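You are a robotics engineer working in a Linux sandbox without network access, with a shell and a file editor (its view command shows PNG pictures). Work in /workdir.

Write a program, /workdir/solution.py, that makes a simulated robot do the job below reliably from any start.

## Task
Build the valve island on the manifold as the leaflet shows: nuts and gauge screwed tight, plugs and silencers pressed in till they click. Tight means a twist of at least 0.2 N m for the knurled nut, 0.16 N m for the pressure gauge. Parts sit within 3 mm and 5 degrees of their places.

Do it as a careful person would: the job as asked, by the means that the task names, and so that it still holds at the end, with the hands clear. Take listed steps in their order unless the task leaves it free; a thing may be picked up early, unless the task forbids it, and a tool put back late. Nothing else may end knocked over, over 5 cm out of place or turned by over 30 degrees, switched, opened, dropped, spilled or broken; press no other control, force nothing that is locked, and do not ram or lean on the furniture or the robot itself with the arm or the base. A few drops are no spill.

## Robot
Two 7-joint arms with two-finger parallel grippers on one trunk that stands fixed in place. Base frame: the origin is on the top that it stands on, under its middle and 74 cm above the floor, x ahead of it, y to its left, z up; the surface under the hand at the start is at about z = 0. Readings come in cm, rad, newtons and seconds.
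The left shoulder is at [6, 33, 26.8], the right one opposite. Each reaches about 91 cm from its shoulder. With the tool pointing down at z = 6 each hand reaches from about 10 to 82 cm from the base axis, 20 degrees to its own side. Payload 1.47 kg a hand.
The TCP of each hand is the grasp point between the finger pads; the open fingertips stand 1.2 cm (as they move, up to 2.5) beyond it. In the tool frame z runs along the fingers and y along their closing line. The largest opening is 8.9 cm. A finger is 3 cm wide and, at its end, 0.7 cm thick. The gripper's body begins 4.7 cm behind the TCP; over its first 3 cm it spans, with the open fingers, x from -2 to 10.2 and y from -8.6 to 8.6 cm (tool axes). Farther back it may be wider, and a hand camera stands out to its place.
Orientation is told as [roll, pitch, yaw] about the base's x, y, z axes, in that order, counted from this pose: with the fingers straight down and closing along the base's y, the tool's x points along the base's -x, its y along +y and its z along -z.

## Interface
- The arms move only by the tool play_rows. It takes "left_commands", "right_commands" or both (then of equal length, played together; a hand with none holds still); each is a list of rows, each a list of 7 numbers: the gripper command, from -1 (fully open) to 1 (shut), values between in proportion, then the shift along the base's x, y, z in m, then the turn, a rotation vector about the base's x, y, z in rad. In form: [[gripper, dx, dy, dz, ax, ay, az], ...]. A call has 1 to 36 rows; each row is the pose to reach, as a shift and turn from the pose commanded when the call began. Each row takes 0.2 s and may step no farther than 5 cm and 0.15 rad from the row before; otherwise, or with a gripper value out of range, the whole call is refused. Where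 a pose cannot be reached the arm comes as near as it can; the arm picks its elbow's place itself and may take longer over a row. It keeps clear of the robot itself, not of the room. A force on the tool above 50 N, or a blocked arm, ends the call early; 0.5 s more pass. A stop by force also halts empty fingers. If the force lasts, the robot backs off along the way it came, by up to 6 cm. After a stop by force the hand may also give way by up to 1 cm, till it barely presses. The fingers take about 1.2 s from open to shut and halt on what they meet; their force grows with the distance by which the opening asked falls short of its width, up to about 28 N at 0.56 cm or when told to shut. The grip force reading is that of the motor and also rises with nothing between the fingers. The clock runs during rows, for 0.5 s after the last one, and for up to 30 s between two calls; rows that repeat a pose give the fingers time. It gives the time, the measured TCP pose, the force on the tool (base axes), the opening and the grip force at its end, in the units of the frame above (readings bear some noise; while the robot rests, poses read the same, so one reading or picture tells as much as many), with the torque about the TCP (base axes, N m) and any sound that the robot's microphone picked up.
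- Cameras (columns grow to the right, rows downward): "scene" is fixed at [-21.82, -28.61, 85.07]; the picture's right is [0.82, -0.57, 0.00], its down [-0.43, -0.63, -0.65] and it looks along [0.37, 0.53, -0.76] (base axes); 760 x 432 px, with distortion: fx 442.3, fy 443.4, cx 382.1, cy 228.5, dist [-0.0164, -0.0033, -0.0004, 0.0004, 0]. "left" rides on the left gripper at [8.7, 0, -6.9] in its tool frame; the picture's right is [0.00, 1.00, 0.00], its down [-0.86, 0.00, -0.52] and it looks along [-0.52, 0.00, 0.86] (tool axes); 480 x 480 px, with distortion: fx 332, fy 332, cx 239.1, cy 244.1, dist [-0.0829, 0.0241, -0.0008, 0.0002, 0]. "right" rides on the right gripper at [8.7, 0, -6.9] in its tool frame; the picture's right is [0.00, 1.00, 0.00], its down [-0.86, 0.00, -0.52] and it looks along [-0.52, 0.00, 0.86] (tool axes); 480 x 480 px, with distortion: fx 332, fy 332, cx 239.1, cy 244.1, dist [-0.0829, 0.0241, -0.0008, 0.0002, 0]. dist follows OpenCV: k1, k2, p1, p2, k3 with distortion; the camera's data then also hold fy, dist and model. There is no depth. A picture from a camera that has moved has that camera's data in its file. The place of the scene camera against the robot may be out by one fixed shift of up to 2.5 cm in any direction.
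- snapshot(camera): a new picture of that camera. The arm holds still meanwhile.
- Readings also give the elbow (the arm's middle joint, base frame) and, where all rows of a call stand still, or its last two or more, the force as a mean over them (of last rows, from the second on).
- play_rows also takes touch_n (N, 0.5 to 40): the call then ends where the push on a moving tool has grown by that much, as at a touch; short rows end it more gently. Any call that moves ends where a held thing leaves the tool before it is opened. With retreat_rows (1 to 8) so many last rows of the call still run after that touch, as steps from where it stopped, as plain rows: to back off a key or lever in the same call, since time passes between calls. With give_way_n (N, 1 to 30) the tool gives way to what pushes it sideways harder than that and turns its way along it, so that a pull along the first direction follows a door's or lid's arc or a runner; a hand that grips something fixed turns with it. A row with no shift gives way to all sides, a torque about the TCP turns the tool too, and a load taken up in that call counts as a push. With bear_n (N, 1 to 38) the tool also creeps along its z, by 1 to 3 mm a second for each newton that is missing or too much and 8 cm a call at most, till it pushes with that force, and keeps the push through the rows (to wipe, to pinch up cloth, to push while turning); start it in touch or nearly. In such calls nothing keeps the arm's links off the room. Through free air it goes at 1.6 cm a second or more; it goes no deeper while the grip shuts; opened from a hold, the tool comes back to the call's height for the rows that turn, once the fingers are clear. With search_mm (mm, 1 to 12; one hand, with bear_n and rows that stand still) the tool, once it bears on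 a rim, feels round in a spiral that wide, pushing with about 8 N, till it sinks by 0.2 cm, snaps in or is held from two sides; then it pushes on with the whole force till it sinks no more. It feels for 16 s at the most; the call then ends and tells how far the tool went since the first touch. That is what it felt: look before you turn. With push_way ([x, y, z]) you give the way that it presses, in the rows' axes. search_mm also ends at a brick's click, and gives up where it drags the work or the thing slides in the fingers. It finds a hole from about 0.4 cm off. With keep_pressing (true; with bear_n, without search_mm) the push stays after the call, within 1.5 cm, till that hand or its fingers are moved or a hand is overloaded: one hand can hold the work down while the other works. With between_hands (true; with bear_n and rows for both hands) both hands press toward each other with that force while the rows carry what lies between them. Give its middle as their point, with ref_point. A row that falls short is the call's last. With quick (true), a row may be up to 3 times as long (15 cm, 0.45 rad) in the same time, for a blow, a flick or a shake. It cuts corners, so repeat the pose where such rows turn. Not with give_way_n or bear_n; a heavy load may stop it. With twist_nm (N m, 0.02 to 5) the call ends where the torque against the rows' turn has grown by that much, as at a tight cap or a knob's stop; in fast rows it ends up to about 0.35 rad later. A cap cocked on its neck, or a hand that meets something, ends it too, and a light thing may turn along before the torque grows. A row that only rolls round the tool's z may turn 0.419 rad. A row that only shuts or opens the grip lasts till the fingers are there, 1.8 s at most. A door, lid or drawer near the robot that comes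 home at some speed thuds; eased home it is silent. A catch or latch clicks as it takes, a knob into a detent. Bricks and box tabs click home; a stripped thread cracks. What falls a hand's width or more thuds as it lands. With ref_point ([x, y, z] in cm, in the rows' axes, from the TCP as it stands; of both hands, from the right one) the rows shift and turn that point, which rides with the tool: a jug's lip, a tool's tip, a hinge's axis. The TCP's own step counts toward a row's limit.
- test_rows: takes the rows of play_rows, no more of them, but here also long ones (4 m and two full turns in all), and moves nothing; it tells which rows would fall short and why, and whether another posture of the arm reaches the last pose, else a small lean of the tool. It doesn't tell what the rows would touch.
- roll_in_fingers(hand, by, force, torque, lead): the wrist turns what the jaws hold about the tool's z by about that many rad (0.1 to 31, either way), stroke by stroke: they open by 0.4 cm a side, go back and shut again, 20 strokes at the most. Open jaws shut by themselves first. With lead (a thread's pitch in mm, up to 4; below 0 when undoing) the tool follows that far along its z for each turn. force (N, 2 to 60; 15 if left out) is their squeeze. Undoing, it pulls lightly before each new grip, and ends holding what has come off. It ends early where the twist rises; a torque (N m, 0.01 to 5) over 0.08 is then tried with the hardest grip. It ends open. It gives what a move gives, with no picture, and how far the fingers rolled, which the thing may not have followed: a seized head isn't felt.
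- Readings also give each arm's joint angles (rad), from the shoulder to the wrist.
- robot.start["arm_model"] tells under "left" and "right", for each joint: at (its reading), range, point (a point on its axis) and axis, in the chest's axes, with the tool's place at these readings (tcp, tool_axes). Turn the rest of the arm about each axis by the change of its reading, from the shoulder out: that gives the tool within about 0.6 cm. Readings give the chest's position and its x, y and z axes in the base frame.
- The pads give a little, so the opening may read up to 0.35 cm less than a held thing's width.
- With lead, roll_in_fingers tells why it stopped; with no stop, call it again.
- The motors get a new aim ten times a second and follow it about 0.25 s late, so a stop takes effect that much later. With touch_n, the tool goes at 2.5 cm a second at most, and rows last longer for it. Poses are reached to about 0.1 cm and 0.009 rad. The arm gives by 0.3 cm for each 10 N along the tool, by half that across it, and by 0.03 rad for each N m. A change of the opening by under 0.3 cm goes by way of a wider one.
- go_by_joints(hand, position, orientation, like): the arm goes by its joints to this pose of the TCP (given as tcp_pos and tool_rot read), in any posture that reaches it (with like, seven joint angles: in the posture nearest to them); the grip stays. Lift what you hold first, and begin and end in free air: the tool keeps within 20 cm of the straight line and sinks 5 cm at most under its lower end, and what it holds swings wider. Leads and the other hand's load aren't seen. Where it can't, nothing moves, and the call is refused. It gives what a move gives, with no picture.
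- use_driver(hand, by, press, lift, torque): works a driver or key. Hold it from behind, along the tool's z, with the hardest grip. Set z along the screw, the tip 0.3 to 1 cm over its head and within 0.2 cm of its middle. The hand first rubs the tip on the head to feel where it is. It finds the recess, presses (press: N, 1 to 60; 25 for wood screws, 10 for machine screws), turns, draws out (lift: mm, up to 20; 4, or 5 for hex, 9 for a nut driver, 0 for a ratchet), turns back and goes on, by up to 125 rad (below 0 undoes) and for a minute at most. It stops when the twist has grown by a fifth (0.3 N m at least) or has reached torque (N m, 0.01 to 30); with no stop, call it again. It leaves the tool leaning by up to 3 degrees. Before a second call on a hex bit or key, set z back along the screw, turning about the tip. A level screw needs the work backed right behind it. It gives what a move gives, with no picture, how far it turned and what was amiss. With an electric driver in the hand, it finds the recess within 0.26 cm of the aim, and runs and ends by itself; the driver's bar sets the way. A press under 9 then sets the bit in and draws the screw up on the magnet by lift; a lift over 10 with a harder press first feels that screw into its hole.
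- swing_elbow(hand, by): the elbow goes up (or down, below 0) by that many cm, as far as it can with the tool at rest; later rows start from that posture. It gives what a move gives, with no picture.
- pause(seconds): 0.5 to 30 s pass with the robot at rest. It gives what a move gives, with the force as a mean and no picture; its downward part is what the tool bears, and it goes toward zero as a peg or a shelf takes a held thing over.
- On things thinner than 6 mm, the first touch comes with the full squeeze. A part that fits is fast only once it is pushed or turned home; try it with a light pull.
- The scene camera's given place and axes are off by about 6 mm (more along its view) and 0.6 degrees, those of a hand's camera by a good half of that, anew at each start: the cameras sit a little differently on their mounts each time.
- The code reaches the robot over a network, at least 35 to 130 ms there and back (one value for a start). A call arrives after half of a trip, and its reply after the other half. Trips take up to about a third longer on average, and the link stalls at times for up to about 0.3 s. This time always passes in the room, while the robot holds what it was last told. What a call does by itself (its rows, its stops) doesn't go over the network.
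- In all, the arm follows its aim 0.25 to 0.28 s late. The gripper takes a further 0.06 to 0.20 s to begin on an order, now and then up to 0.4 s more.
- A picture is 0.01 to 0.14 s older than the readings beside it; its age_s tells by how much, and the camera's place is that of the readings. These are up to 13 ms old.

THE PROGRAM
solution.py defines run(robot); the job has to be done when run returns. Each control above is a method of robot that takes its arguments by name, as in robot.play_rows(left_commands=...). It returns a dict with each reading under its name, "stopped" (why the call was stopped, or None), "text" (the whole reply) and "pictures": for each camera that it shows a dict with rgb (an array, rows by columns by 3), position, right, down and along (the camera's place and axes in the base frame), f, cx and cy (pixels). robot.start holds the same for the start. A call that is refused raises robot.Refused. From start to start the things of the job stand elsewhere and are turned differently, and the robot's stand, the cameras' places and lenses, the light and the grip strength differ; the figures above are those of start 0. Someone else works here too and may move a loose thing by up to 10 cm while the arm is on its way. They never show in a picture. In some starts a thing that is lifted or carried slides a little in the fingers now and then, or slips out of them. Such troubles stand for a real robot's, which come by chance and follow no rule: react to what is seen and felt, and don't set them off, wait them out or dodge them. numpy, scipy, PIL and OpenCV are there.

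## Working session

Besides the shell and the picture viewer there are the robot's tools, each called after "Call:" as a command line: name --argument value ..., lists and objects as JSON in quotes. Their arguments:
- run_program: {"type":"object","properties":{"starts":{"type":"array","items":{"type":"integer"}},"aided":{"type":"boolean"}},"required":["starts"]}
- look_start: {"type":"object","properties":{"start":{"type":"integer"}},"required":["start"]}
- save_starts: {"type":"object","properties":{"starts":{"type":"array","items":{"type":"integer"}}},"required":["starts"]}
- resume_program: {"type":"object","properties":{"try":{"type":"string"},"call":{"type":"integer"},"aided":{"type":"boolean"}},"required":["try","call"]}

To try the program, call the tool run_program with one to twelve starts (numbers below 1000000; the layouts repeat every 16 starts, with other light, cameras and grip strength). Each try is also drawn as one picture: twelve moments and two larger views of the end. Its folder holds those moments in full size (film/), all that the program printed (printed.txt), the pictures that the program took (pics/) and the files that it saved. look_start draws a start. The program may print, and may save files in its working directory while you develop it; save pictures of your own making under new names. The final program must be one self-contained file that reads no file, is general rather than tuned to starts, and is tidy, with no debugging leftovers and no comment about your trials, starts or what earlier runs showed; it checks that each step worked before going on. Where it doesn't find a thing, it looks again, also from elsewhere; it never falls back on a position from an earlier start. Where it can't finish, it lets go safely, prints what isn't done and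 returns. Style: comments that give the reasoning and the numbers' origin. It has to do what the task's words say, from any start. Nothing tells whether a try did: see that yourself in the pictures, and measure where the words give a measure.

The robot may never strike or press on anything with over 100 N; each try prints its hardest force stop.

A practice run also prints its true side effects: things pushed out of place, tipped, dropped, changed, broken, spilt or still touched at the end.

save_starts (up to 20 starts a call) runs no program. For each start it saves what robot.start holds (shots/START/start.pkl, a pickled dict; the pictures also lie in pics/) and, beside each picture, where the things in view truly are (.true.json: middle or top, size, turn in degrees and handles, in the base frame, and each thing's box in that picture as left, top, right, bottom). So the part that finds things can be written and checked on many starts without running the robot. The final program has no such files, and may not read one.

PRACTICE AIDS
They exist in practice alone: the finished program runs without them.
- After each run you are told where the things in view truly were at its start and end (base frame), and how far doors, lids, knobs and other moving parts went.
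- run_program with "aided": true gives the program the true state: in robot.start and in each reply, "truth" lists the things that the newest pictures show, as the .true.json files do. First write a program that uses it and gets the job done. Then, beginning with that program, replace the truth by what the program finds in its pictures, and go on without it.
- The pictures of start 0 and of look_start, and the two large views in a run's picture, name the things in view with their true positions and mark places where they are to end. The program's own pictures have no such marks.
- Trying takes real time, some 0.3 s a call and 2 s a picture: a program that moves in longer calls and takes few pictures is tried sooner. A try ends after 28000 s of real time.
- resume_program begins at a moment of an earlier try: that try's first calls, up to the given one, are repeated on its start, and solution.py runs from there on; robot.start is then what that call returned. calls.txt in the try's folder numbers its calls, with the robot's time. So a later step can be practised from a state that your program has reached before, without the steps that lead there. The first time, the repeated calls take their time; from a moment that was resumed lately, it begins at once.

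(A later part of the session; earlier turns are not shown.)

```bash
cd /workdir/dev/src; cat 85_job.py 90_run.py 60_survey.py
```

```text
# --------------------------------------------------------------------------------------
# The job
# --------------------------------------------------------------------------------------
def leaflet_seats(manifold):
    """The 19 places in the leaflet's order; stations count from the silencers' end."""
    valves = (BLUE_VALVE, GOLD_VALVE, GOLD_VALVE, BLUE_VALVE)
    # Each layer of a station: its kinds, its x and z, and the seat's depth and entry.
    layers = ((valves, 0.0, MANIFOLD_TOP, 7.0, 0.7), ((COIL,) * 4, 0.2, 5.8, 4.0, 0.7),
              ((NUT,) * 4, STUD_X, 8.6, 1.1, 0.3), ((PLUG,) * 4, -2.2, 7.82, 0.78, 0.2))
    seats = [Seat(f"{kind.name} of station {number}", kind, manifold @ flat(x, y, z), *heights)
             for kinds, x, z, *heights in layers
             for number, (kind, y) in enumerate(zip(kinds, STATIONS), 1)]
    seats += [Seat(f"{name} silencer", SILENCER, manifold @ flat(*hole, 1.42), 1.38, 0.5)
              for name, hole in zip(("far", "near"), SILENCER_HOLES)]
    return seats + [Seat("gauge", GAUGE, manifold @ flat(*GAUGE_HOLE, 1.7), 1.1, 0.3)]


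def pick_site(part):
    return Site(same_poses(part.kind, part.pose), 1.2, 7.0, margins=(1.2, 0.6))


class Job:
    def __init__(self, cell):
        self.cell, self.room = cell, cell.room
        self.seats = leaflet_seats(cell.room.manifold)
        self.views = []  # (hand, point, picture) of the last close looks

    def build(self):
        self.mark_hemmed_in()
        for seat in self.seats:
            self.fill(seat)

    def fill(self, seat):
        """Takes one step after another from how things stand, till the seat's part is in place."""
        troubles = []
        log('SEAT', seat.name)  #DBG
        for _ in range(80):
            try:
                holder = next((hand for hand in self.cell.hands if hand.held is not None), None)
                if self.cell.lost:
                    self.recover(seat, *self.cell.lost.pop())
                elif holder is not None:
                    self.deliver(holder, seat)
                elif seat.part is None:
                    self.fetch(seat)
                else:
                    self.finish(seat)
            except Trouble as trouble:
                troubles.append(trouble)
                log('TROUBLE', trouble)  #DBG
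            if seat.done:
                return
            if len(troubles) > 14:
                break
        raise Trouble(f"gave up on the {seat.name}" + "".join(f": {last}" for last in troubles[-1:]))

    def put_away(self):
        """Sets down whatever the hands still hold."""
        for hand in self.cell.hands:
            hand.sure = False
            for _ in range(4):
                with contextlib.suppress(Trouble):
                    if hand.held is not None:
                        self.deliver(hand, self.seats[0])

    # ---- choosing ----

    def mark_hemmed_in(self):
        """Marks the parts that the growing island would put out of reach before their turn."""
        for part in self.room.parts:
            turn_comes = [seat.kind for seat in self.seats].index(part.kind)
            if turn_comes > 1 and np.abs(apply(inverse(self.room.manifold), part.middle)[0]) < 16:
                solids = self.room.solids(self.room.parts)
                island = [seat.kind.solid(seat.pose, 0.15) for seat in self.seats[:turn_comes + 3]]
                now, later = (plan_grasp(self.cell.hands, part.kind, grasps_for(part.kind),
                                         [pick_site(part)], solids + more).cost for more in ([], island))
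                part.in_the_way = later > max(now + 2, 7)
                log('   hemmed', part.kind.name, part.middle, now, later, part.in_the_way)  #DBG

    def spot(self, hand, seat, kind, rest):
        """A site on the open table where this hand can leave a part for a hand that can fit it."""
        def off_best_reach(points, hand):
            return np.maximum(np.abs(np.linalg.norm(points - hand.arm.foot, axis=-1) - 43) - 8, 0)

        points = np.mgrid[10:62:2, -80:80:2, 1:2].reshape(3, -1).T
        points = points[self.room.on_table(points, 8)]
        free = np.min([solid.distance(points) for solid in self.room.solids() + COLUMNS
                       if solid.high[2] > 0.5], 0)
        fitter = min(self.cell.hands, key=lambda hand: off_best_reach(seat.pose[:3, 3], hand))
        merit = np.minimum(free, 10) - 0.25 * (off_best_reach(points, hand) + off_best_reach(points, fitter))
        merit[free < kind.shape.radius + 0.5] = -np.inf
        places = []
        for _ in range(3):
            point = points[merit.argmax()]
            merit[np.linalg.norm(points - point, axis=1) < 8] = -np.inf
            for yaw in kind.yaws(rest, 8):
                pose = turn(Z, yaw) @ rest
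                pose = moved(pose, (point - apply(pose, kind.shape.middle)) * (1, 1, 0))
                places.append(same_poses(kind, pose))
        return Site(np.concatenate(places), 1.2, 7.0)

    def plan(self, hands, part, seat):
        """How to get a part, loose or held, to its seat; and whether that goes directly.

        If not, it is first set down in the open: upright if it can be, or else on end, from where
        a leaning grasp rights it, or else as it lies.
        """
        kind, solids = part.kind, self.room.solids([part])
        if hands[0].held is part:
            sites = []
            grasps = Grasps([inverse(hands[0].hold)], [hands[0].faces], [0], [0], leeway=-0.08)
        else:
            sites = [pick_site(part)]
            grasps = grasps_for(kind)
        best = direct = NO_PLAN
        if kind is seat.kind and (hands[0].sure or sites):
            best = direct = plan_grasp(hands, kind, grasps, sites + [seat.site], solids)
        lying = max(kind.rests, key=lambda rest: rest[2, :3] @ part.pose[2, :3])
        for (extra, rest), hand in itertools.product(zip((9, 12, 18), kind.rests[:2] + [lying]), hands):
            extra += 8 * part.moves
            if extra < best.cost:
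                plan = plan_grasp([hand], kind, grasps, sites + [self.spot(hand, seat, kind, rest)], solids)
                if plan.cost + extra < best.cost:
                    best = plan._replace(cost=plan.cost + extra)
        log('   plan', kind.name, part.middle, 'tilt %.0f' % math.degrees(tilt_of(part.pose)), 'sharp %.0f' % part.sharpness, 'direct' if best is direct else 'RESTAGE', log_plan(best))  #DBG
        return best, best is direct

    # ---- looking ----

    def look_at(self, point, distance, afresh=()):
        """Pictures a place with the hand that is better placed for it."""
        hands = sorted(self.cell.hands, key=lambda hand: abs(np.linalg.norm(point - hand.arm.foot) - 38))
        for hand in hands:
            try:
                picture = hand.view(point, distance, leans=(-0.3, 0, -0.54, -0.8, 0.3, -1.1),
                                    unlike=self.last_views(hand, point), why="look")
            except Trouble:
                if hand is hands[-1]:
                    raise
            else:
                self.views = self.views[-2:] + [(hand, point, picture)]
                self.room.observe(picture, afresh)
                return picture

    def last_views(self, hand, point):
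        return [picture for other, place, picture in self.views
                if other is hand and np.linalg.norm(place - point) < 3]

    def look_closely(self, part):
        """Looks at a part from up to three sides till it shows sharply; else it isn't there."""
        for distance in (17, 20, 24):
            self.look_at(part.middle, distance, [part])
            if part not in self.room.parts or part.sharpness >= SHARP:
                return
        self.room.parts.remove(part)

    def loose(self, kind):
        return [part for part in self.room.parts if part.kind is kind and not part.fitted]

    def search(self, kind):
        for _, picture in self.cell.sweep():
            self.room.observe(picture)
            if self.loose(kind):
                return
        raise Trouble(f"no loose {kind.name} is to be seen")

    # ---- the steps ----

    def fetch(self, seat):
        """Goes for the part that is easiest to bring to a seat, and takes it if it is as expected."""
        parts = [part for part in self.room.parts if part.in_the_way] or self.loose(seat.kind)
        if not parts:
            return self.search(seat.kind)
        options = []
        for part in sorted(parts, key=lambda part: (-part.moves, tilt_of(part.pose), -part.sharpness)):
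            options.append((*self.plan(self.cell.hands, part, seat), part))
            if options[-1][0].cost < 3.5:
                break
        plan, direct, part = min(options, key=lambda option: option[0].cost)
        if not direct or plan is NO_PLAN:
            blurred = [part for part in parts if part.sharpness < SHARP]
            if blurred:
                return self.look_closely(blurred[0])
        if plan is NO_PLAN:
            part.in_the_way = False
            raise Trouble(f"no hand gets at a {part.kind.name}")

        hand = plan.hand
        approach(hand, plan.accesses[0])
        picture = hand.look("hover")
        self.room.observe(picture, [part])
        log('   seen', part in self.room.parts, 'sharp %.0f' % part.sharpness, log_truth(part, picture))  #DBG
        if part not in self.room.parts:
            return self.look_at(part.middle, 34)  # it can't have been moved far
        if part.sharpness < SHARP:
            return self.look_closely(part)
        plan, _ = self.plan([hand], part, seat)
        if plan is not NO_PLAN:
            access = plan.accesses[0]
            by, spin = difference(access.way[-1], hand.aim)
            if (np.linalg.norm(by) < 2.5 and np.linalg.norm(spin) < 0.3
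                    and np.abs(access.joints - hand.joints).max() < 0.5):
                hand.grip(access.opening)
                hand.line(access.way[-1])
                take(hand, part, plan)

    def deliver(self, hand, seat):
        """Brings the held part to its seat, or to where it can be taken better."""
        plan, direct = self.plan([hand], hand.held, seat)
        if plan is NO_PLAN:
            raise Trouble(f"there is no place for the {hand.held.kind.name} as it is held")
        access = plan.accesses[0]
        approach(hand, access)
        if not direct:
            set_down(hand, access)
        elif not follow_slip(hand):
            Insertion(hand, seat, access).run()

    def recover(self, seat, kind, point):
        """Looks for a part that has got away. It may have dropped into its seat."""
        known = len(self.loose(kind))
        for distance in (30, 40, 52):
            picture = self.look_at(point * (1, 1, 0), distance)
            if len(self.loose(kind)) > known:
                return
            if kind is seat.kind and np.linalg.norm((point - seat.pose[:3, 3])[:2]) < 5:
                if self.shows(seat, picture, 0.7):
                    seat.part = Part(kind, seat.pose)
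                    seat.part.fitted = seat.suspect = True
                    return self.room.parts.append(seat.part)

    @staticmethod
    def shows(seat, picture, within):
        """Whether a picture shows a seat's part within so many cm of its place."""
        freedom = np.diag([0.1, 0.1, 0.3, 0.02, 0.02, 0.03])
        pose, support = fit_edges(seat.kind.shape, seat.pose, [picture], freedom, reaches=(8, 5, 3, 2, 2))
        by, spin = difference(pose, seat.pose)
        log('   SEATED', seat.name, 'support %.2f' % support, by, spin, log_truth(Part(seat.kind, seat.pose), picture))  #DBG
        return support > 0.42 and np.linalg.norm(by) < within and np.linalg.norm(spin) < 0.07

    def finish(self, seat):
        """One step toward a part that is fast in its seat and known to be in its place. Where a
        picture doesn't show that, the fingertips have the last word."""
        hand = min(self.cell.hands, key=lambda hand: hand.parked)
        if seat.fast and self.shows(seat, hand.look("seated"), 0.27):
            seat.done = True
        elif seat.kind in TIGHT and not seat.fast and not seat.suspect:
            seat.suspect = True
            seat.fast = Screwing(self.cell, seat).run()
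            seat.suspect = False
        else:
            self.feel(seat)

    def feel(self, seat):
        """Presses on a seat's part and acts on the height at which that stands."""
        height, part = press(self.cell, seat), seat.part
        seat.done = abs(height) < 0.12 and (seat.fast or seat.kind not in TIGHT)
        if seat.done:
            return
        seat.fast = seat.suspect = False
        if height < -0.3:
            seat.part = None
            self.room.parts.remove(part)
            self.cell.lost.append((seat.kind, seat.pose[:3, 3]))
        elif seat.kind not in TIGHT or height > seat.depth - seat.entry:
            # It is taken out to be put in anew.
            site = Site(same_poses(seat.kind, moved(seat.pose, height * Z)), seat.site.rise - height, 4.0)
            plan = plan_grasp(self.cell.hands, seat.kind, grasps_for(seat.kind), [site, seat.site],
                              self.room.solids([part]))
            if plan is not NO_PLAN:
                approach(plan.hand, plan.accesses[0])
                take(plan.hand, part, plan)
                seat.part, part.fitted = None, False
        raise Trouble(f"the top of the {seat.name} was {height:.1f} cm off its height")


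def run(robot):
    cell, job = Cell(robot), None
    pickle.dump(dict(robot.start), open('start.pkl', 'wb'))  #DBG
    try:
        cell.survey()
        R = cell.room; pickle.dump((R.manifold, R.plate, R.leaflet, R.low, R.high, R.right_limit, {h.name: h.mount for h in cell.hands}), open('room.pkl', 'wb')); log('SURVEY', [sum(p.kind is k for p in R.parts) for k in KINDS])  #DBG
        job = Job(cell)
        job.build()
        print("The valve island is built.")
    except (Trouble, robot.Refused) as trouble:
        undone = [seat.name for seat in job.seats if not seat.done] if job else ["all of it"]
        print(f"Stopped, {trouble}. Not done: {', '.join(undone)}.")
        if job:
            job.put_away()
    except Exception: log(traceback.format_exc()); print(traceback.format_exc()[-600:])  #DBG
    for hand in cell.hands:
        with contextlib.suppress(Trouble):
            hand.park()
    print("done", job and sum(seat.done for seat in job.seats), cell.reply["time"])  #DBG
# --------------------------------------------------------------------------------------
# Looking round
# --------------------------------------------------------------------------------------
# From 52 cm a camera takes in 70 cm of the table, so these points (for the left hand; mirrored
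# for the right one) cover all that the arms reach, most of it twice.
LOOKOUTS = np.array([(38, 22, 0), (34, 58, 0), (20, 8, 0)], float)
OVERVIEW_HEIGHT = 52.0


class Cell:
    """The robot with its two hands, and the room round it."""

    def __init__(self, robot):
        self.robot, self.reply = robot, robot.start
        self.hands = self.left, self.right = Hand(self, "left"), Hand(self, "right")
        # A wall may stand close on the right: count on no more room there than the arm takes
        # now, or takes when it is drawn in (13.5 cm from its foot).
        arm = self.right.arm
        taken = (arm.centres(self.right.joints[None])[0, :, 1] - arm.ball[:, 3]).min()
        self.room = Room(min(taken, arm.foot[1] - 13.5))
        self.sweeps = 0
        self.lost = []  # the kind of each part that has gone astray, and where that was noticed

    def take(self, reply):
        self.reply = reply
        return reply

    def sweep(self):
        """Pictures the whole table, each time from other places. Yields (hand, picture)."""
        stray = np.array([math.sin(2.4 * self.sweeps), math.sin(1.7 * self.sweeps), 0]) * 11
        self.sweeps += 1
        for hand in sorted(self.hands, key=lambda hand: (hand.parked, hand.arm.side)):
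            for lookout in LOOKOUTS * (1, hand.arm.side, 1):
                try:
                    picture = hand.view(lookout + stray, OVERVIEW_HEIGHT, why="over")
                except Trouble:
                    log('no view', traceback.format_exc()[-150:])  #DBG
                    continue
                self.room.map_table(picture)
                yield hand, picture

    def survey(self):
        """Finds the table, the fixed things and the parts, and calibrates the cameras."""
        room = self.room
        for hand in self.hands:
            if hand.pose[2, 3] < 34:  # up over whatever may stand about
                hand.nudge((0, 0, 35 - hand.pose[2, 3]), touch_n=8)
        for hand in sorted(self.hands, key=lambda hand: -hand.pose[1, 3] * hand.arm.side):
            hand.park()

        views, sightings = [], []
        for _ in range(3):
            for hand, picture in self.sweep():
                views.append((hand, picture))
                found = find_ports(picture)
                log('   ports', None if found is None else (len(found[1]), log_pose(found[0])))  #DBG
                if found is not None:
                    sightings.append((found[0], (hand.name, picture, *found[1:])))
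            if sightings:
                self.calibrate(sightings, views)
                self.find_fixtures(views)
            if all(pose is not None for pose in (room.manifold, room.plate, room.leaflet)):
                break
        if room.manifold is None or room.leaflet is None:
            raise Trouble("the manifold or the leaflet is not to be seen")

        # Only pictures from near and far together tell a camera's shift from its tilt.
        for hand in sorted(self.hands, key=lambda hand: hand.parked):
            good = []
            for attempt in range(8):
                point = apply(room.manifold, (0, 2 * (-1) ** attempt, MANIFOLD_TOP))
                distance = (29, 18, 22, 18)[len(good)] + attempt - len(good)
                picture = hand.view(point, distance, unlike=good, why="cal")
                views.append((hand, picture))
                found = ports_near(picture, room.manifold) if good else find_ports(picture)
                log('   ports', None if found is None else (len(found[1]), log_pose(found[0])))  #DBG
                if found is not None and agree(found[0], room.manifold):
                    sightings.append((found[0], (hand.name, picture, *found[1:])))
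                    good.append(picture)
                    self.calibrate(sightings, views)
                if len(good) == 4:
                    break
        if self.calibrate(sightings, views) > 0.4:
            raise Trouble("the pictures of the manifold do not agree")
        self.find_fixtures(views)
        for hand, picture in views:
            hand.balance(picture)
            room.observe(picture)

    def calibrate(self, sightings, views):
        """Settles the manifold's pose and the cameras' mounts on the sightings that agree."""
        groups = [[other for other in sightings if agree(pose, other[0])] for pose, _ in sightings]
        group = max(groups, key=lambda group: sum(len(ports) for _, (_, _, ports, _) in group))
        self.room.manifold, mounts, misfit = calibrate(
            group[-1][0], {hand.name: hand.mount for hand in self.hands}, [seen for _, seen in group])
        for hand in self.hands:
            hand.mount = mounts[hand.name]
        for hand, picture in views:
            picture.pose = picture.tool @ hand.mount
        log('calibrated', len(group), 'of', len(sightings), log_pose(self.room.manifold), 'misfit', misfit, [h.mount[:3, 3] for h in self.hands])  #DBG
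        return misfit

    def find_fixtures(self, views):
        room, pictures = self.room, [picture for _, picture in views]
        # The leaflet faces the robot to be read; the plate is the same either way round.
        for name, shape, yaws in (("leaflet", LEAFLET_SHAPE, np.arange(-0.8, 0.81, 0.1)),
                                  ("plate", PLATE_SHAPE, np.arange(0, math.pi, 0.13))):
            pose = getattr(room, name)
            if pose is None:
                pose = find_fixture(shape, yaws, [room.evidence(picture) for picture in pictures])
            else:
                pose = fit_edges(shape, pose, pictures)[0]
            setattr(room, name, pose)
            log(name, None if pose is None else log_pose(pose))  #DBG


def agree(pose, other):
    """Whether two poses are as near as cameras that sit up to 1 cm off would see one thing."""
    by, spin = difference(pose, other)
    return np.linalg.norm(by) < 2.0 and np.linalg.norm(spin) < 0.06
```

```bash
cd /workdir/dev/src; cat 40_room.py 35_kinds.py 39_match.py
```

```text
# --------------------------------------------------------------------------------------
# What is known of the room
# --------------------------------------------------------------------------------------
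MAP_LOW, MAP_HIGH = np.array([-8, -110]), np.array([110, 110])  # the map has cells of 1 cm
SHARP = 10.0  # pixels to the cm that tell a part's ends apart and place it well enough to grasp


class Room:
    """The table, the fixed things on it and the parts, as the pictures have shown them."""

    def __init__(self, right_limit):
        self.bare = np.zeros(MAP_HIGH - MAP_LOW, bool)  # cells seen to be table
        self.low, self.high = np.array([0.0, -40.0]), np.array([62.0, 40.0])  # round the arms' feet
        self.right_limit = right_limit
        self.manifold = self.plate = self.leaflet = None
        self.parts = []

    def on_table(self, points, margin=0.0):
        return ((points[..., :2] > self.low + margin) & (points[..., :2] < self.high - margin)).all(-1)

    def map_table(self, picture):
        """Widens the known table by what a picture shows of it."""
        pixels, _ = picture.level_view(MAP_LOW, MAP_HIGH, 0, 1)
        like = (np.abs(picture.colours) < (0.5, 0.06, 0.035)).all(-1).astype(np.uint8)
        cells = (sample(like, np.round(pixels)) > 0) & picture.shows(pixels)
        self.bare |= ndimage.binary_opening(cells, np.ones((5, 5)))
        # The floor has the table's colour, so take the edge that several lines across agree on.
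        for axis, lines in enumerate((self.bare.T, self.bare)):
            lines = lines[lines.sum(1) > 15]
            if len(lines):
                first, last = lines.argmax(1), lines.shape[1] - 1 - lines[:, ::-1].argmax(1)
                self.low[axis] = min(self.low[axis], MAP_LOW[axis] + np.percentile(first, 35))
                self.high[axis] = max(self.high[axis], MAP_LOW[axis] + np.percentile(last, 65))

    def solids(self, without=()):
        """What the arms have to keep clear of. Walls may stand at the far and the right edge."""
        solids = FIXED_BODY + [
            Solid.between((-99, -200, -9), (200, 200, 0), 0.12),
            Solid.between((self.high[0], -200, 0), (200, 200, 200), 1.0),
            Solid.between((-99, -200, 0), (200, min(self.right_limit, self.low[1]), 200), 0.0)]
        if self.leaflet is None:  # the tallest thing, 26 cm, may still be anywhere
            return solids + [Solid.between((20, -200, 0), (200, 200, 28), 0.0),
                             Solid.between((-99, -200, 0), (20, 200, 12), 0.0)]
        solids += [Solid.between((0, -21.3, 0), (8, 21.3, 30.2), 0.7, self.leaflet @ CARD),
                   Solid.between((8, -21.3, 0), (19.3, 21.3, 14), 0.7, self.leaflet),
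                   Solid.between((0, -21.3, 0), (19.3, 21.3, 0.2), 0.7, self.leaflet)]
        if self.plate is not None:  # pins stand 0.6 cm out of it
            solids.append(Solid.between((-9.5, -10.5, 0), (9.5, 10.5, PLATE_TOP + 0.55), 0.12, self.plate))
        if self.manifold is not None:
            solids += [Solid.between((-5.2, -18, 0), (5.2, 17.6, MANIFOLD_TOP), 0.12, self.manifold),
                       Solid.between((-1.9, -20.4, 0), (1.9, 20, 1.1), 0.15, self.manifold)]
            solids += [Solid.between((STUD_X - 0.4, y - 0.4, 0), (STUD_X + 0.4, y + 0.4, STUD_TOP), 0.15,
                                     self.manifold, cylinder=True) for y in STATIONS]
        return solids + [part.solid() for part in self.parts if part not in without]

    def expected(self, picture, parts=(), hidden=()):
        """The material that each pixel should show with these parts; unknown on hidden fixtures."""
        canvas = np.where(self.on_table(picture.ground(), 1.5), MATERIAL["table"], UNKNOWN)
        canvas = canvas.astype(np.uint8).repeat(4, 0).repeat(4, 1)
        for shape, pose in ((LEAFLET_SHAPE, self.leaflet), (PLATE_SHAPE, self.plate),
                            (MANIFOLD_SHAPE, self.manifold)):
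            if pose is not None:
                values = [UNKNOWN] * len(shape.prisms) if shape in hidden else shape.materials
                shape.paint(canvas, pose, picture, values)
        for part in parts:  # with a rim of 3 pixels for its blur and the error of its pose
            cover = np.zeros_like(canvas)
            part.kind.shape.paint(cover, part.pose, picture, [1] * len(part.kind.shape.prisms))
            canvas[cv2.dilate(cover, np.ones((7, 7))) > 0] = UNKNOWN
        return canvas

    def evidence(self, picture, without=()):
        """Evidence for parts other than the known ones, or for those left out."""
        parts = [part for part in self.parts if part not in without]
        return Evidence(picture, self.expected(picture, parts, (LEAFLET_SHAPE, MANIFOLD_SHAPE)))

    def levels(self, picture, pixel):
        """The heights on which something that shows at a pixel may lie."""
        if self.plate is None:
            return [0.0]
        inside = -np.max(np.abs(apply(inverse(self.plate), picture.on_level(pixel, 3.0))[:2]) - (9.5, 10.5))
        return [PLATE_TOP] * bool(inside > -1.5) + [0.0] * bool(inside < 2.0)

    def fits_in(self, part, without=None):
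        """Whether a part would lie clear of the fixed things and the other parts."""
        inner = part.middle + 0.6 * (apply(part.pose, part.kind.shape.corners) - part.middle)
        inner[:, 2] = part.middle[2]
        return all((solid.distance(inner) + solid.gap).min() > 0 for solid in self.solids([without])
                   if solid.half[2] < 50)

    def observe(self, picture, afresh=()):
        """Brings the loose parts up to date with a picture: any of them may have been moved."""
        for part in [part for part in self.parts if not part.fitted]:
            pixel, density = picture.project(part.middle), picture.scale_at(part.middle)
            if np.abs(pixel - picture.centre).max() > 240:
                continue
            evidence = self.evidence(picture, [part])
            _, mean, share = evidence.score(part.kind.shape, part.pose)
            doubtful = (share > 0.6 and mean < part.kind.contrast
                        and fit_edges(part.kind.shape, part.pose, [picture])[1] < 0.45)
            if share > 0.6 and (part in afresh or doubtful or density * share ** 3 > 1.3 * part.sharpness):
                found = evidence.identify(pixel, self.levels(picture, pixel), expected=part)
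                if found is not None and found.kind is part.kind and self.fits_in(found, part):
                    elsewhere = np.linalg.norm(found.middle - part.middle) > 0.4
                    if elsewhere or doubtful or found.sharpness > min(part.sharpness, SHARP):
                        part.pose, part.sharpness = found.pose, found.sharpness
                        part.quality = found.quality  #DBG
                elif doubtful or found is not None and found.sharpness > part.sharpness:
                    log('   gone', part.kind.name, part.middle, mean, share, found and found.kind.name)  #DBG
                    self.parts.remove(part)

        tried, evidence = [], self.evidence(picture)
        size = 1 / picture.scale_at(picture.on_level(picture.centre, 2.0))
        while len(tried) < 30:
            pixel = next((pixel for pixel in evidence.surprises(size)
                          if all(np.linalg.norm(pixel - other) * size > 1.0 for other in tried)), None)
            if pixel is None:
                break
            tried.append(pixel)
            found = evidence.identify(pixel, self.levels(picture, pixel))
            if found is not None and self.fits_in(found):
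                log('   new', found.kind.name, found.middle, log_pose(found.pose)[-22:], np.array(found.quality), found.sharpness)  #DBG
                self.parts.append(found)
                evidence = self.evidence(picture)


# --------------------------------------------------------------------------------------
# The parts
# --------------------------------------------------------------------------------------
def leaning(angle):
    """Which way is down, in its own frame, for a part that has tipped toward its x."""
    return math.sin(angle) * X - math.cos(angle) * Z


class Kind:
    """A kind of part: its looks, and the ways in which it can lie (upright first, then on end)."""

    def __init__(self, name, shape, count, downs, round_=False, contrast=1.0):
        self.name, self.shape, self.count, self.round = name, shape, count, round_
        self.contrast = contrast  # how well its colours stand out, as against the other kinds'
        self.rests = []
        for down in [-Z] + downs:
            pose = np.eye(4)
            pose[:3, :3] = Rotation.align_vectors([-Z], [down])[0].as_matrix()
            self.rests.append(shift((0, 0, -apply(pose, shape.corners)[:, 2].min())) @ pose)
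        self.guesses = [turn(Z, self.yaws(rest, 24)) @ rest for rest in self.rests]
        low, size = shape.corners.min(0), np.ptp(shape.corners, axis=0)
        counts = np.ceil(size / 1.8).astype(int)
        centres = low + (np.indices(counts).reshape(3, -1).T + 0.5) * size / counts
        self.balls = np.insert(centres, 3, 0.4 * np.linalg.norm(size / counts), axis=1)

    def yaws(self, pose, count):
        """Turns about the vertical that make a difference to a part that lies like this."""
        return [0.0] if self.round and abs(pose[2, 2]) > 0.99 else np.arange(count) * math.tau / count

    def solid(self, pose, gap):
        corners = self.shape.corners
        return Solid.between(corners.min(0), corners.max(0), gap, pose, cylinder=self.round)


BLUE_VALVE, GOLD_VALVE = (Kind(f"{colour} valve", valve_shape(colour), 2, [X, Y, -Y, leaning(-3.03)])
                          for colour in ("blue", "gold"))
COIL = Kind("coil", COIL_SHAPE, 4, [X, Y, -Y, -X, Z])
GAUGE = Kind("gauge", GAUGE_SHAPE, 1, [X, Z, leaning(0.92)], round_=True)
PLUG = Kind("plug", PLUG_SHAPE, 4, [X, Y, -Y, Z, -X, leaning(-0.63), leaning(0.75)])
SILENCER = Kind("silencer", SILENCER_SHAPE, 2, [X, Z], round_=True)
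NUT = Kind("nut", NUT_SHAPE, 4, [X, Z], round_=True, contrast=0.3)
KINDS = (BLUE_VALVE, GOLD_VALVE, COIL, GAUGE, PLUG, SILENCER, NUT)


class Part:
    """A part where it was last seen or left."""

    def __init__(self, kind, pose, sharpness=0.0):
        self.kind, self.pose = kind, pose
        self.sharpness = sharpness  # pixels to the cm of the picture that the pose comes from
        self.fitted = False
        self.moves = 0  # how often it has been set down elsewhere
        self.in_the_way = False  # whether it has to be moved before the building goes on

    @property
    def middle(self):
        return apply(self.pose, self.kind.shape.middle)

    def solid(self):
        """A pose is good to about three pixels."""
        return self.kind.solid(self.pose, 0.15 if self.fitted else min(3 / max(self.sharpness, 1), 0.6))


# --------------------------------------------------------------------------------------
# Recognising things by their colours
# --------------------------------------------------------------------------------------
class Evidence:
    """By how much each material explains each pixel better than what is expected there."""

    def __init__(self, picture, expected):
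        self.picture = picture
        self.known = known = (expected != UNKNOWN) & (picture.clear > 0)
        present = np.take_along_axis(picture.costs, np.where(known, expected, 0)[..., None], 2)
        # No pixel counts for more than 4 either way: glare and shade spoil some of them.
        present = np.minimum(present, picture.costs.min(-1, keepdims=True) + 4)
        self.gains = np.maximum(present - picture.costs, -4) * known[..., None]

    def cut_out(self, point, radius, scale):
        """The gains round a point, scaled; and the pixel at that cut-out's corner."""
        half = math.ceil(radius * self.picture.scale_at(point) * scale)
        corner = self.picture.project(point) - half / scale
        size = round((2 * half + 1) / scale)
        left, top = np.clip(np.round(corner + 0.5 - 0.5 / scale), -size, 480).astype(int)
        window = np.zeros((size, size, len(MATERIALS)), np.float32)
        inside = self.gains[max(top, 0):max(top + size, 0), max(left, 0):max(left + size, 0)]
        window[max(-top, 0):, max(-left, 0):][:inside.shape[0], :inside.shape[1]] = inside
        layers = [cv2.resize(window[..., i:i + 4], (2 * half + 1,) * 2, interpolation=cv2.INTER_AREA)
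                  for i in range(0, len(MATERIALS), 4)]
        return np.dstack(layers), corner

    def score(self, shape, pose):
        """What a shape at a pose gains in all (times cm2) and per pixel, and the share in view."""
        picture = self.picture
        canvas = np.zeros_like(picture.clear)
        shape.paint(canvas, pose, picture, 1 + np.arange(len(shape.prisms)))
        rows, columns = np.nonzero((canvas > 0) & self.known)
        prisms = canvas[rows, columns] - 1
        gains = self.gains[rows, columns, shape.materials[prisms]]
        density = picture.scale_at(apply(pose, shape.middle))
        # Small marks tell one end from the other, so they count more once they show sharply.
        marks = (gains - self.gains[rows, columns, shape.materials[0]]) @ shape.marks[prisms]
        whole = cv2.contourArea(cv2.convexHull(picture.project(apply(pose, shape.corners)).astype(np.float32)))
        return ((gains.sum() + np.clip(density / 4 - 1, 0, 3) * marks) / density ** 2,
                gains.sum() / max(len(rows), 1), min(len(rows) / max(0.85 * whole, 1), 1.0))

    def match(self, shape, poses, pixel, reach):
        """Slides each of some poses on its level, within `reach` cm of where it shows at a pixel.

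        Returns (score, pose) for the best place of each.
        """
        picture = self.picture
        middles = apply(poses, shape.middle)
        aims = np.array([picture.on_level(pixel, height) for height in middles[:, 2]])
        poses, density = shift(aims - middles) @ poses, picture.scale_at(aims[0])
        scale = min(1.0, 16 / (shape.radius * density))  # 32 pixels across tell enough
        gains, corner = self.cut_out(aims[0], 1.5 * shape.radius + reach, scale)
        size, steps = len(gains), math.ceil(reach * density * scale)
        slides = np.mgrid[-steps:steps + 1, -steps:steps + 1].reshape(2, -1).T
        jumps = (slides @ (size, 1)) * len(MATERIALS)
        found = []
        for pose, aim in zip(poses, aims):
            canvas = np.full((size - 2 * steps,) * 2, UNKNOWN, np.uint8)
            shape.paint(canvas, pose, picture, shape.materials, corner + steps / scale, scale)
            rows, columns = np.nonzero(canvas != UNKNOWN)
            index = ((rows + steps) * size + columns + steps) * len(MATERIALS) + canvas[rows, columns]
            scores = gains.ravel()[jumps[:, None] + index].sum(1)
            there = picture.on_level(pixel + slides[scores.argmax(), ::-1] / scale, aim[2])
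            found.append((scores.max() / (scale * density) ** 2, shift(there - aim) @ pose))
        return found

    def guesses(self, pixel, levels, kinds):
        """Rough (score, kind, pose) of the parts that may show round a pixel, the best first."""
        there = self.picture.on_level(pixel, levels[0] + 1.5)
        density, found = self.picture.scale_at(there), []
        for kind in kinds:
            # Skip a kind whose own colours could not make a good match, or the best, here.
            shape = kind.shape
            scale = min(1.0, 8 / (shape.radius * density))
            gains = np.maximum(self.cut_out(there, 1.3 * shape.radius, scale)[0], 0) / (scale * density) ** 2
            bound = min(gains[..., shape.materials].max(-1).sum(),
                        np.minimum(gains.sum((0, 1)), 4 * shape.areas).sum())
            if bound < max([0.6 * shape.radius ** 2] + [0.7 * guess[0] for guess in found]):
                continue
            for level, poses in itertools.product(levels, kind.guesses):
                matches = self.match(shape, shift((0, 0, level)) @ poses, pixel, 0.5 * shape.radius + 0.3)
                scores = np.array([score for score, _ in matches])
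                peaks = np.flatnonzero((scores >= np.roll(scores, 1)) & (scores >= np.roll(scores, -1)))
                # Parts are mostly upright, so those guesses go to the front.
                favour = 1.25 if poses is kind.guesses[0] else 1.0
                found += [(favour * scores[i], kind, matches[i][1])
                          for i in peaks[np.argsort(-scores[peaks])[:3]]]
        return sorted(found, key=lambda guess: -guess[0])

    def judge(self, kind, pose):
        """Fits a guess to the edges. Returns its merit, and the part if it is good enough."""
        picture, shape = self.picture, kind.shape
        middle = apply(pose, shape.middle)
        density = picture.scale_at(middle)
        if shape.radius > 3:  # the ends of a long part are too far off for the edges to catch
            poses = np.array([turn_about(middle, yaw * Z) @ pose for yaw in (-0.1, -0.05, 0, 0.05, 0.1)])
            pose = max(self.match(shape, poses, picture.project(middle), 0.6), key=lambda m: m[0])[1]
        reach = max(2.0, 0.3 * density)
        pose, support = fit_edges(shape, pose, [picture], reaches=(reach, 0.7 * reach, 2, 1.5, 1.5))
        total, mean, share = self.score(shape, pose)
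        # Being upright settles the near ties of coarse pictures.
        merit = total + 2 * shape.edges(pose, picture)[2].sum() * (support - 0.22)
        merit *= 1 + 1.5 * (tilt_of(pose) < 0.01) / density
        log('      guess', kind.name, log_pose(pose), 'total', total, 'mean', mean, 'share', share, 'sup', support, 'merit', merit) if _VERBOSE else None  #DBG
        if share < 0.5 or support < 0.38 or mean * support < 0.6 * kind.contrast:
            return merit, None
        part = Part(kind, pose, density * share ** 3 * min(support / 0.6, 1) ** 2)
        part.quality = (mean, share, support)  #DBG
        return merit, part

    def identify(self, pixel, levels, kinds=KINDS, expected=None):
        """The part that best explains what shows round a pixel, lying on one of these levels."""
        guesses = self.guesses(pixel, levels, kinds)
        tries = [(kind, pose) for score, kind, pose in guesses[:10] if score > 0.6 * guesses[0][0]]
        if expected is not None:
            tries.append((expected.kind, expected.pose))
        return max([(0.0, None)] + [self.judge(*guess) for guess in tries], key=lambda found: found[0])[1]

    def surprises(self, pixel_size):
        """Pixels at the middles of the patches that the room does not explain, largest first."""
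        odd = (self.gains[..., MATERIAL["metal"]:].max(-1) > 2.5).astype(np.uint8)
        disc = cv2.getStructuringElement(cv2.MORPH_ELLIPSE, (max(3, int(0.6 / pixel_size) | 1),) * 2)
        _, _, stats, middles = cv2.connectedComponentsWithStats(cv2.morphologyEx(odd, cv2.MORPH_OPEN, disc))
        areas = stats[1:, cv2.CC_STAT_AREA] * pixel_size ** 2
        return [middles[1 + i] for i in np.argsort(-areas) if areas[i] > 1.1]


def find_fixture(shape, yaws, evidences):
    """The pose of a large thing on the table that the pictures together support best."""
    def total(pose):
        return sum(evidence.score(shape, pose)[0] for evidence in evidences)

    candidates = []
    for evidence in evidences:
        likeness = cv2.blur(evidence.gains[..., shape.materials[-1]], (61, 61))
        pixel = np.array(np.unravel_index(likeness.argmax(), likeness.shape)[::-1], float)
        if likeness.max() > 0.5:
            for reach in (0.7 * shape.radius, 0.2 * shape.radius):
                pose = max(evidence.match(shape, turn(Z, yaws), pixel, reach), key=lambda m: m[0])[1]
                pixel = evidence.picture.project(apply(pose, shape.middle))
            candidates.append(pose)
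    if not candidates:
        return None
    pose = max(candidates, key=total)
    best = total(pose)
    for step in (4, 2, 1, 1):  # the perspective shifts with the place, so climb in all pictures
        for change in itertools.chain(*[np.vstack([np.eye(3), -np.eye(3)]) * step] * 3):
            trial = pose @ flat(change[0], change[1], 0, change[2] / shape.radius)
            if total(trial) > best:
                pose, best = trial, total(trial)
    pictures = [evidence.picture for evidence in evidences]
    pose, support = fit_edges(shape, pose, pictures, reaches=(8, 5, 3, 2, 2))
    log('   fixture support', support, 'total', total(pose) / len(evidences), [np.array(e.score(shape, pose)[1:]) for e in evidences])  #DBG
    return pose if support > 0.2 else None
```

```bash
cd /workdir/runs; ls | tail -30; cat /tmp/x1.py; for d in 020_*; do echo "== $d $(tail -1 $d/printed.txt | cut -c1-200)"; grep -h TROUBLE $d/log.txt | cut -c8- | sed 's/[0-9.-]\+ cm/N cm/' | sort | uniq -c | sort -rn | head -8; done
```

```text
016_start34
016_start35
017_start36
017_start37
017_start38
017_start39
017_start40
017_start41
017_start42
017_start43
018_start0
018_start13
018_start3
018_start9
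019_start0
020_start44
020_start45
020_start46
020_start47
020_start48
020_start49
020_start50
020_start51
020_start52
020_start53
020_start54
020_start55
021_start44
022_start51
022_start55
import glob,re,sys
for f in sorted(glob.glob('/workdir/runs/%s_start*/log.txt'%sys.argv[1])):
    L=open(f).read().split('\n'); s=f.split('start')[1][:-8]
    last_hold=[];hs=[];grip=''
    for l in L:
        if ' gripped ' in l: grip=l; last_hold=[]; hs=[]
        if '  hold ' in l or 'SLIP' in l: last_hold.append(l); hs=[]
        if '  height ' in l: hs.append(l.split()[2])
        if 'TROUBLE' in l and ('no way in' in l or 'sticks' in l):
            print(s,l[:80]); print('     ',re.sub(r' +',' ',grip)[:170])
            for h in last_hold: print('     ',re.sub(r' +',' ',h)[:170])
            print('      ',' '.join(hs))
== 020_start44 done 19 2164.8
      2 TROUBLE the plug of station 3 finds no way in
      2 TROUBLE the gold valve has slipped out of the fingers
      1 TROUBLE the plug of station 2 finds no way in
      1 TROUBLE the nut of station 3 finds no way in
      1 TROUBLE the left arm finds no clear way
      1 TROUBLE the gold valve of station 3 finds no way in
      1 TROUBLE the coil is not between the fingers as it should be
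      1 TROUBLE the blue valve of station 1 finds no way in
== 020_start45 done 14 1262.4
      4 TROUBLE the left arm is refused its way
      1 TROUBLE the coil of station 2 finds no way in
== 020_start46 done 15 3505.1
      2 TROUBLE the coil of station 1 finds no way in
      2 TROUBLE the blue valve is not between the fingers as it should be
      1 TROUBLE the right arm is refused its way
      1 TROUBLE the nut of station 1 finds no way in
      1 TROUBLE the gold valve of station 2 finds no way in
      1 TROUBLE the fingers met something on their way to the plug
      1 TROUBLE the coil of station 4 finds no way in
      1 TROUBLE the coil has slipped out of the fingers
== 020_start47 done 18 2058.6
     15 TROUBLE the left arm is refused its way
     15 TROUBLE no hand gets at the gauge from above
      3 TROUBLE the plug is not between the fingers as it should be
      2 TROUBLE the plug of station 3 finds no way in
== 020_start48 done 19 1741.9
      7 TROUBLE the right arm is refused its way
      1 TROUBLE the top of the nut of station 3 was N cm off its height
      1 TROUBLE the top of the nut of station 2 was N cm off its height
      1 TROUBLE the top of the nut of station 1 was N cm off its height
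      1 TROUBLE the right arm can't get there
      1 TROUBLE the plug has slipped out of the fingers
      1 TROUBLE the left arm is refused its way
      1 TROUBLE the coil has slipped out of the fingers
== 020_start49 done 18 1990.4
     14 TROUBLE no hand gets at the gauge from above
      6 TROUBLE the left arm is refused its way
      1 TROUBLE the plug of station 2 finds no way in
      1 TROUBLE the plug of station 1 finds no way in
      1 TROUBLE the nut of station 4 finds no way in
      1 TROUBLE the gauge finds no way in
      1 TROUBLE the fingers met something on their way to the coil
== 020_start50 
== 020_start51 done 6 805.2
     15 TROUBLE the fingers met something on their way to the coil
      1 TROUBLE the gold valve of station 3 sticks N cm above its place
      1 TROUBLE the coil of station 2 finds no way in
      1 TROUBLE the blue valve of station 1 finds no way in
== 020_start52 done 18 1764.4
     15 TROUBLE no hand gets at the gauge from above
      7 TROUBLE the left arm is refused its way
      3 TROUBLE the right arm is refused its way
      1 TROUBLE the nut of station 4 finds no way in
      1 TROUBLE the coil of station 3 finds no way in
== 020_start53 done 19 1544.9
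      2 TROUBLE the fingers met something on their way to the plug
      1 TROUBLE the nut of station 2 finds no way in
      1 TROUBLE the left arm finds no clear way
      1 TROUBLE the gold valve of station 3 finds no way in
== 020_start54 done 19 2036.0
      8 TROUBLE the left arm finds no clear way
      1 TROUBLE the gold valve of station 3 finds no way in
      1 TROUBLE the coil of station 3 sticks N cm above its place
      1 TROUBLE the coil of station 2 finds no way in
      1 TROUBLE the blue valve of station 4 finds no way in
== 020_start55 done 18 2239.3
     15 TROUBLE the fingers met something on their way to the gauge
      9 TROUBLE the left arm finds no clear way
      1 TROUBLE the right arm finds no clear way
      1 TROUBLE the plug of station 4 finds no way in
      1 TROUBLE the fingers met something on their way to the blue valve
```

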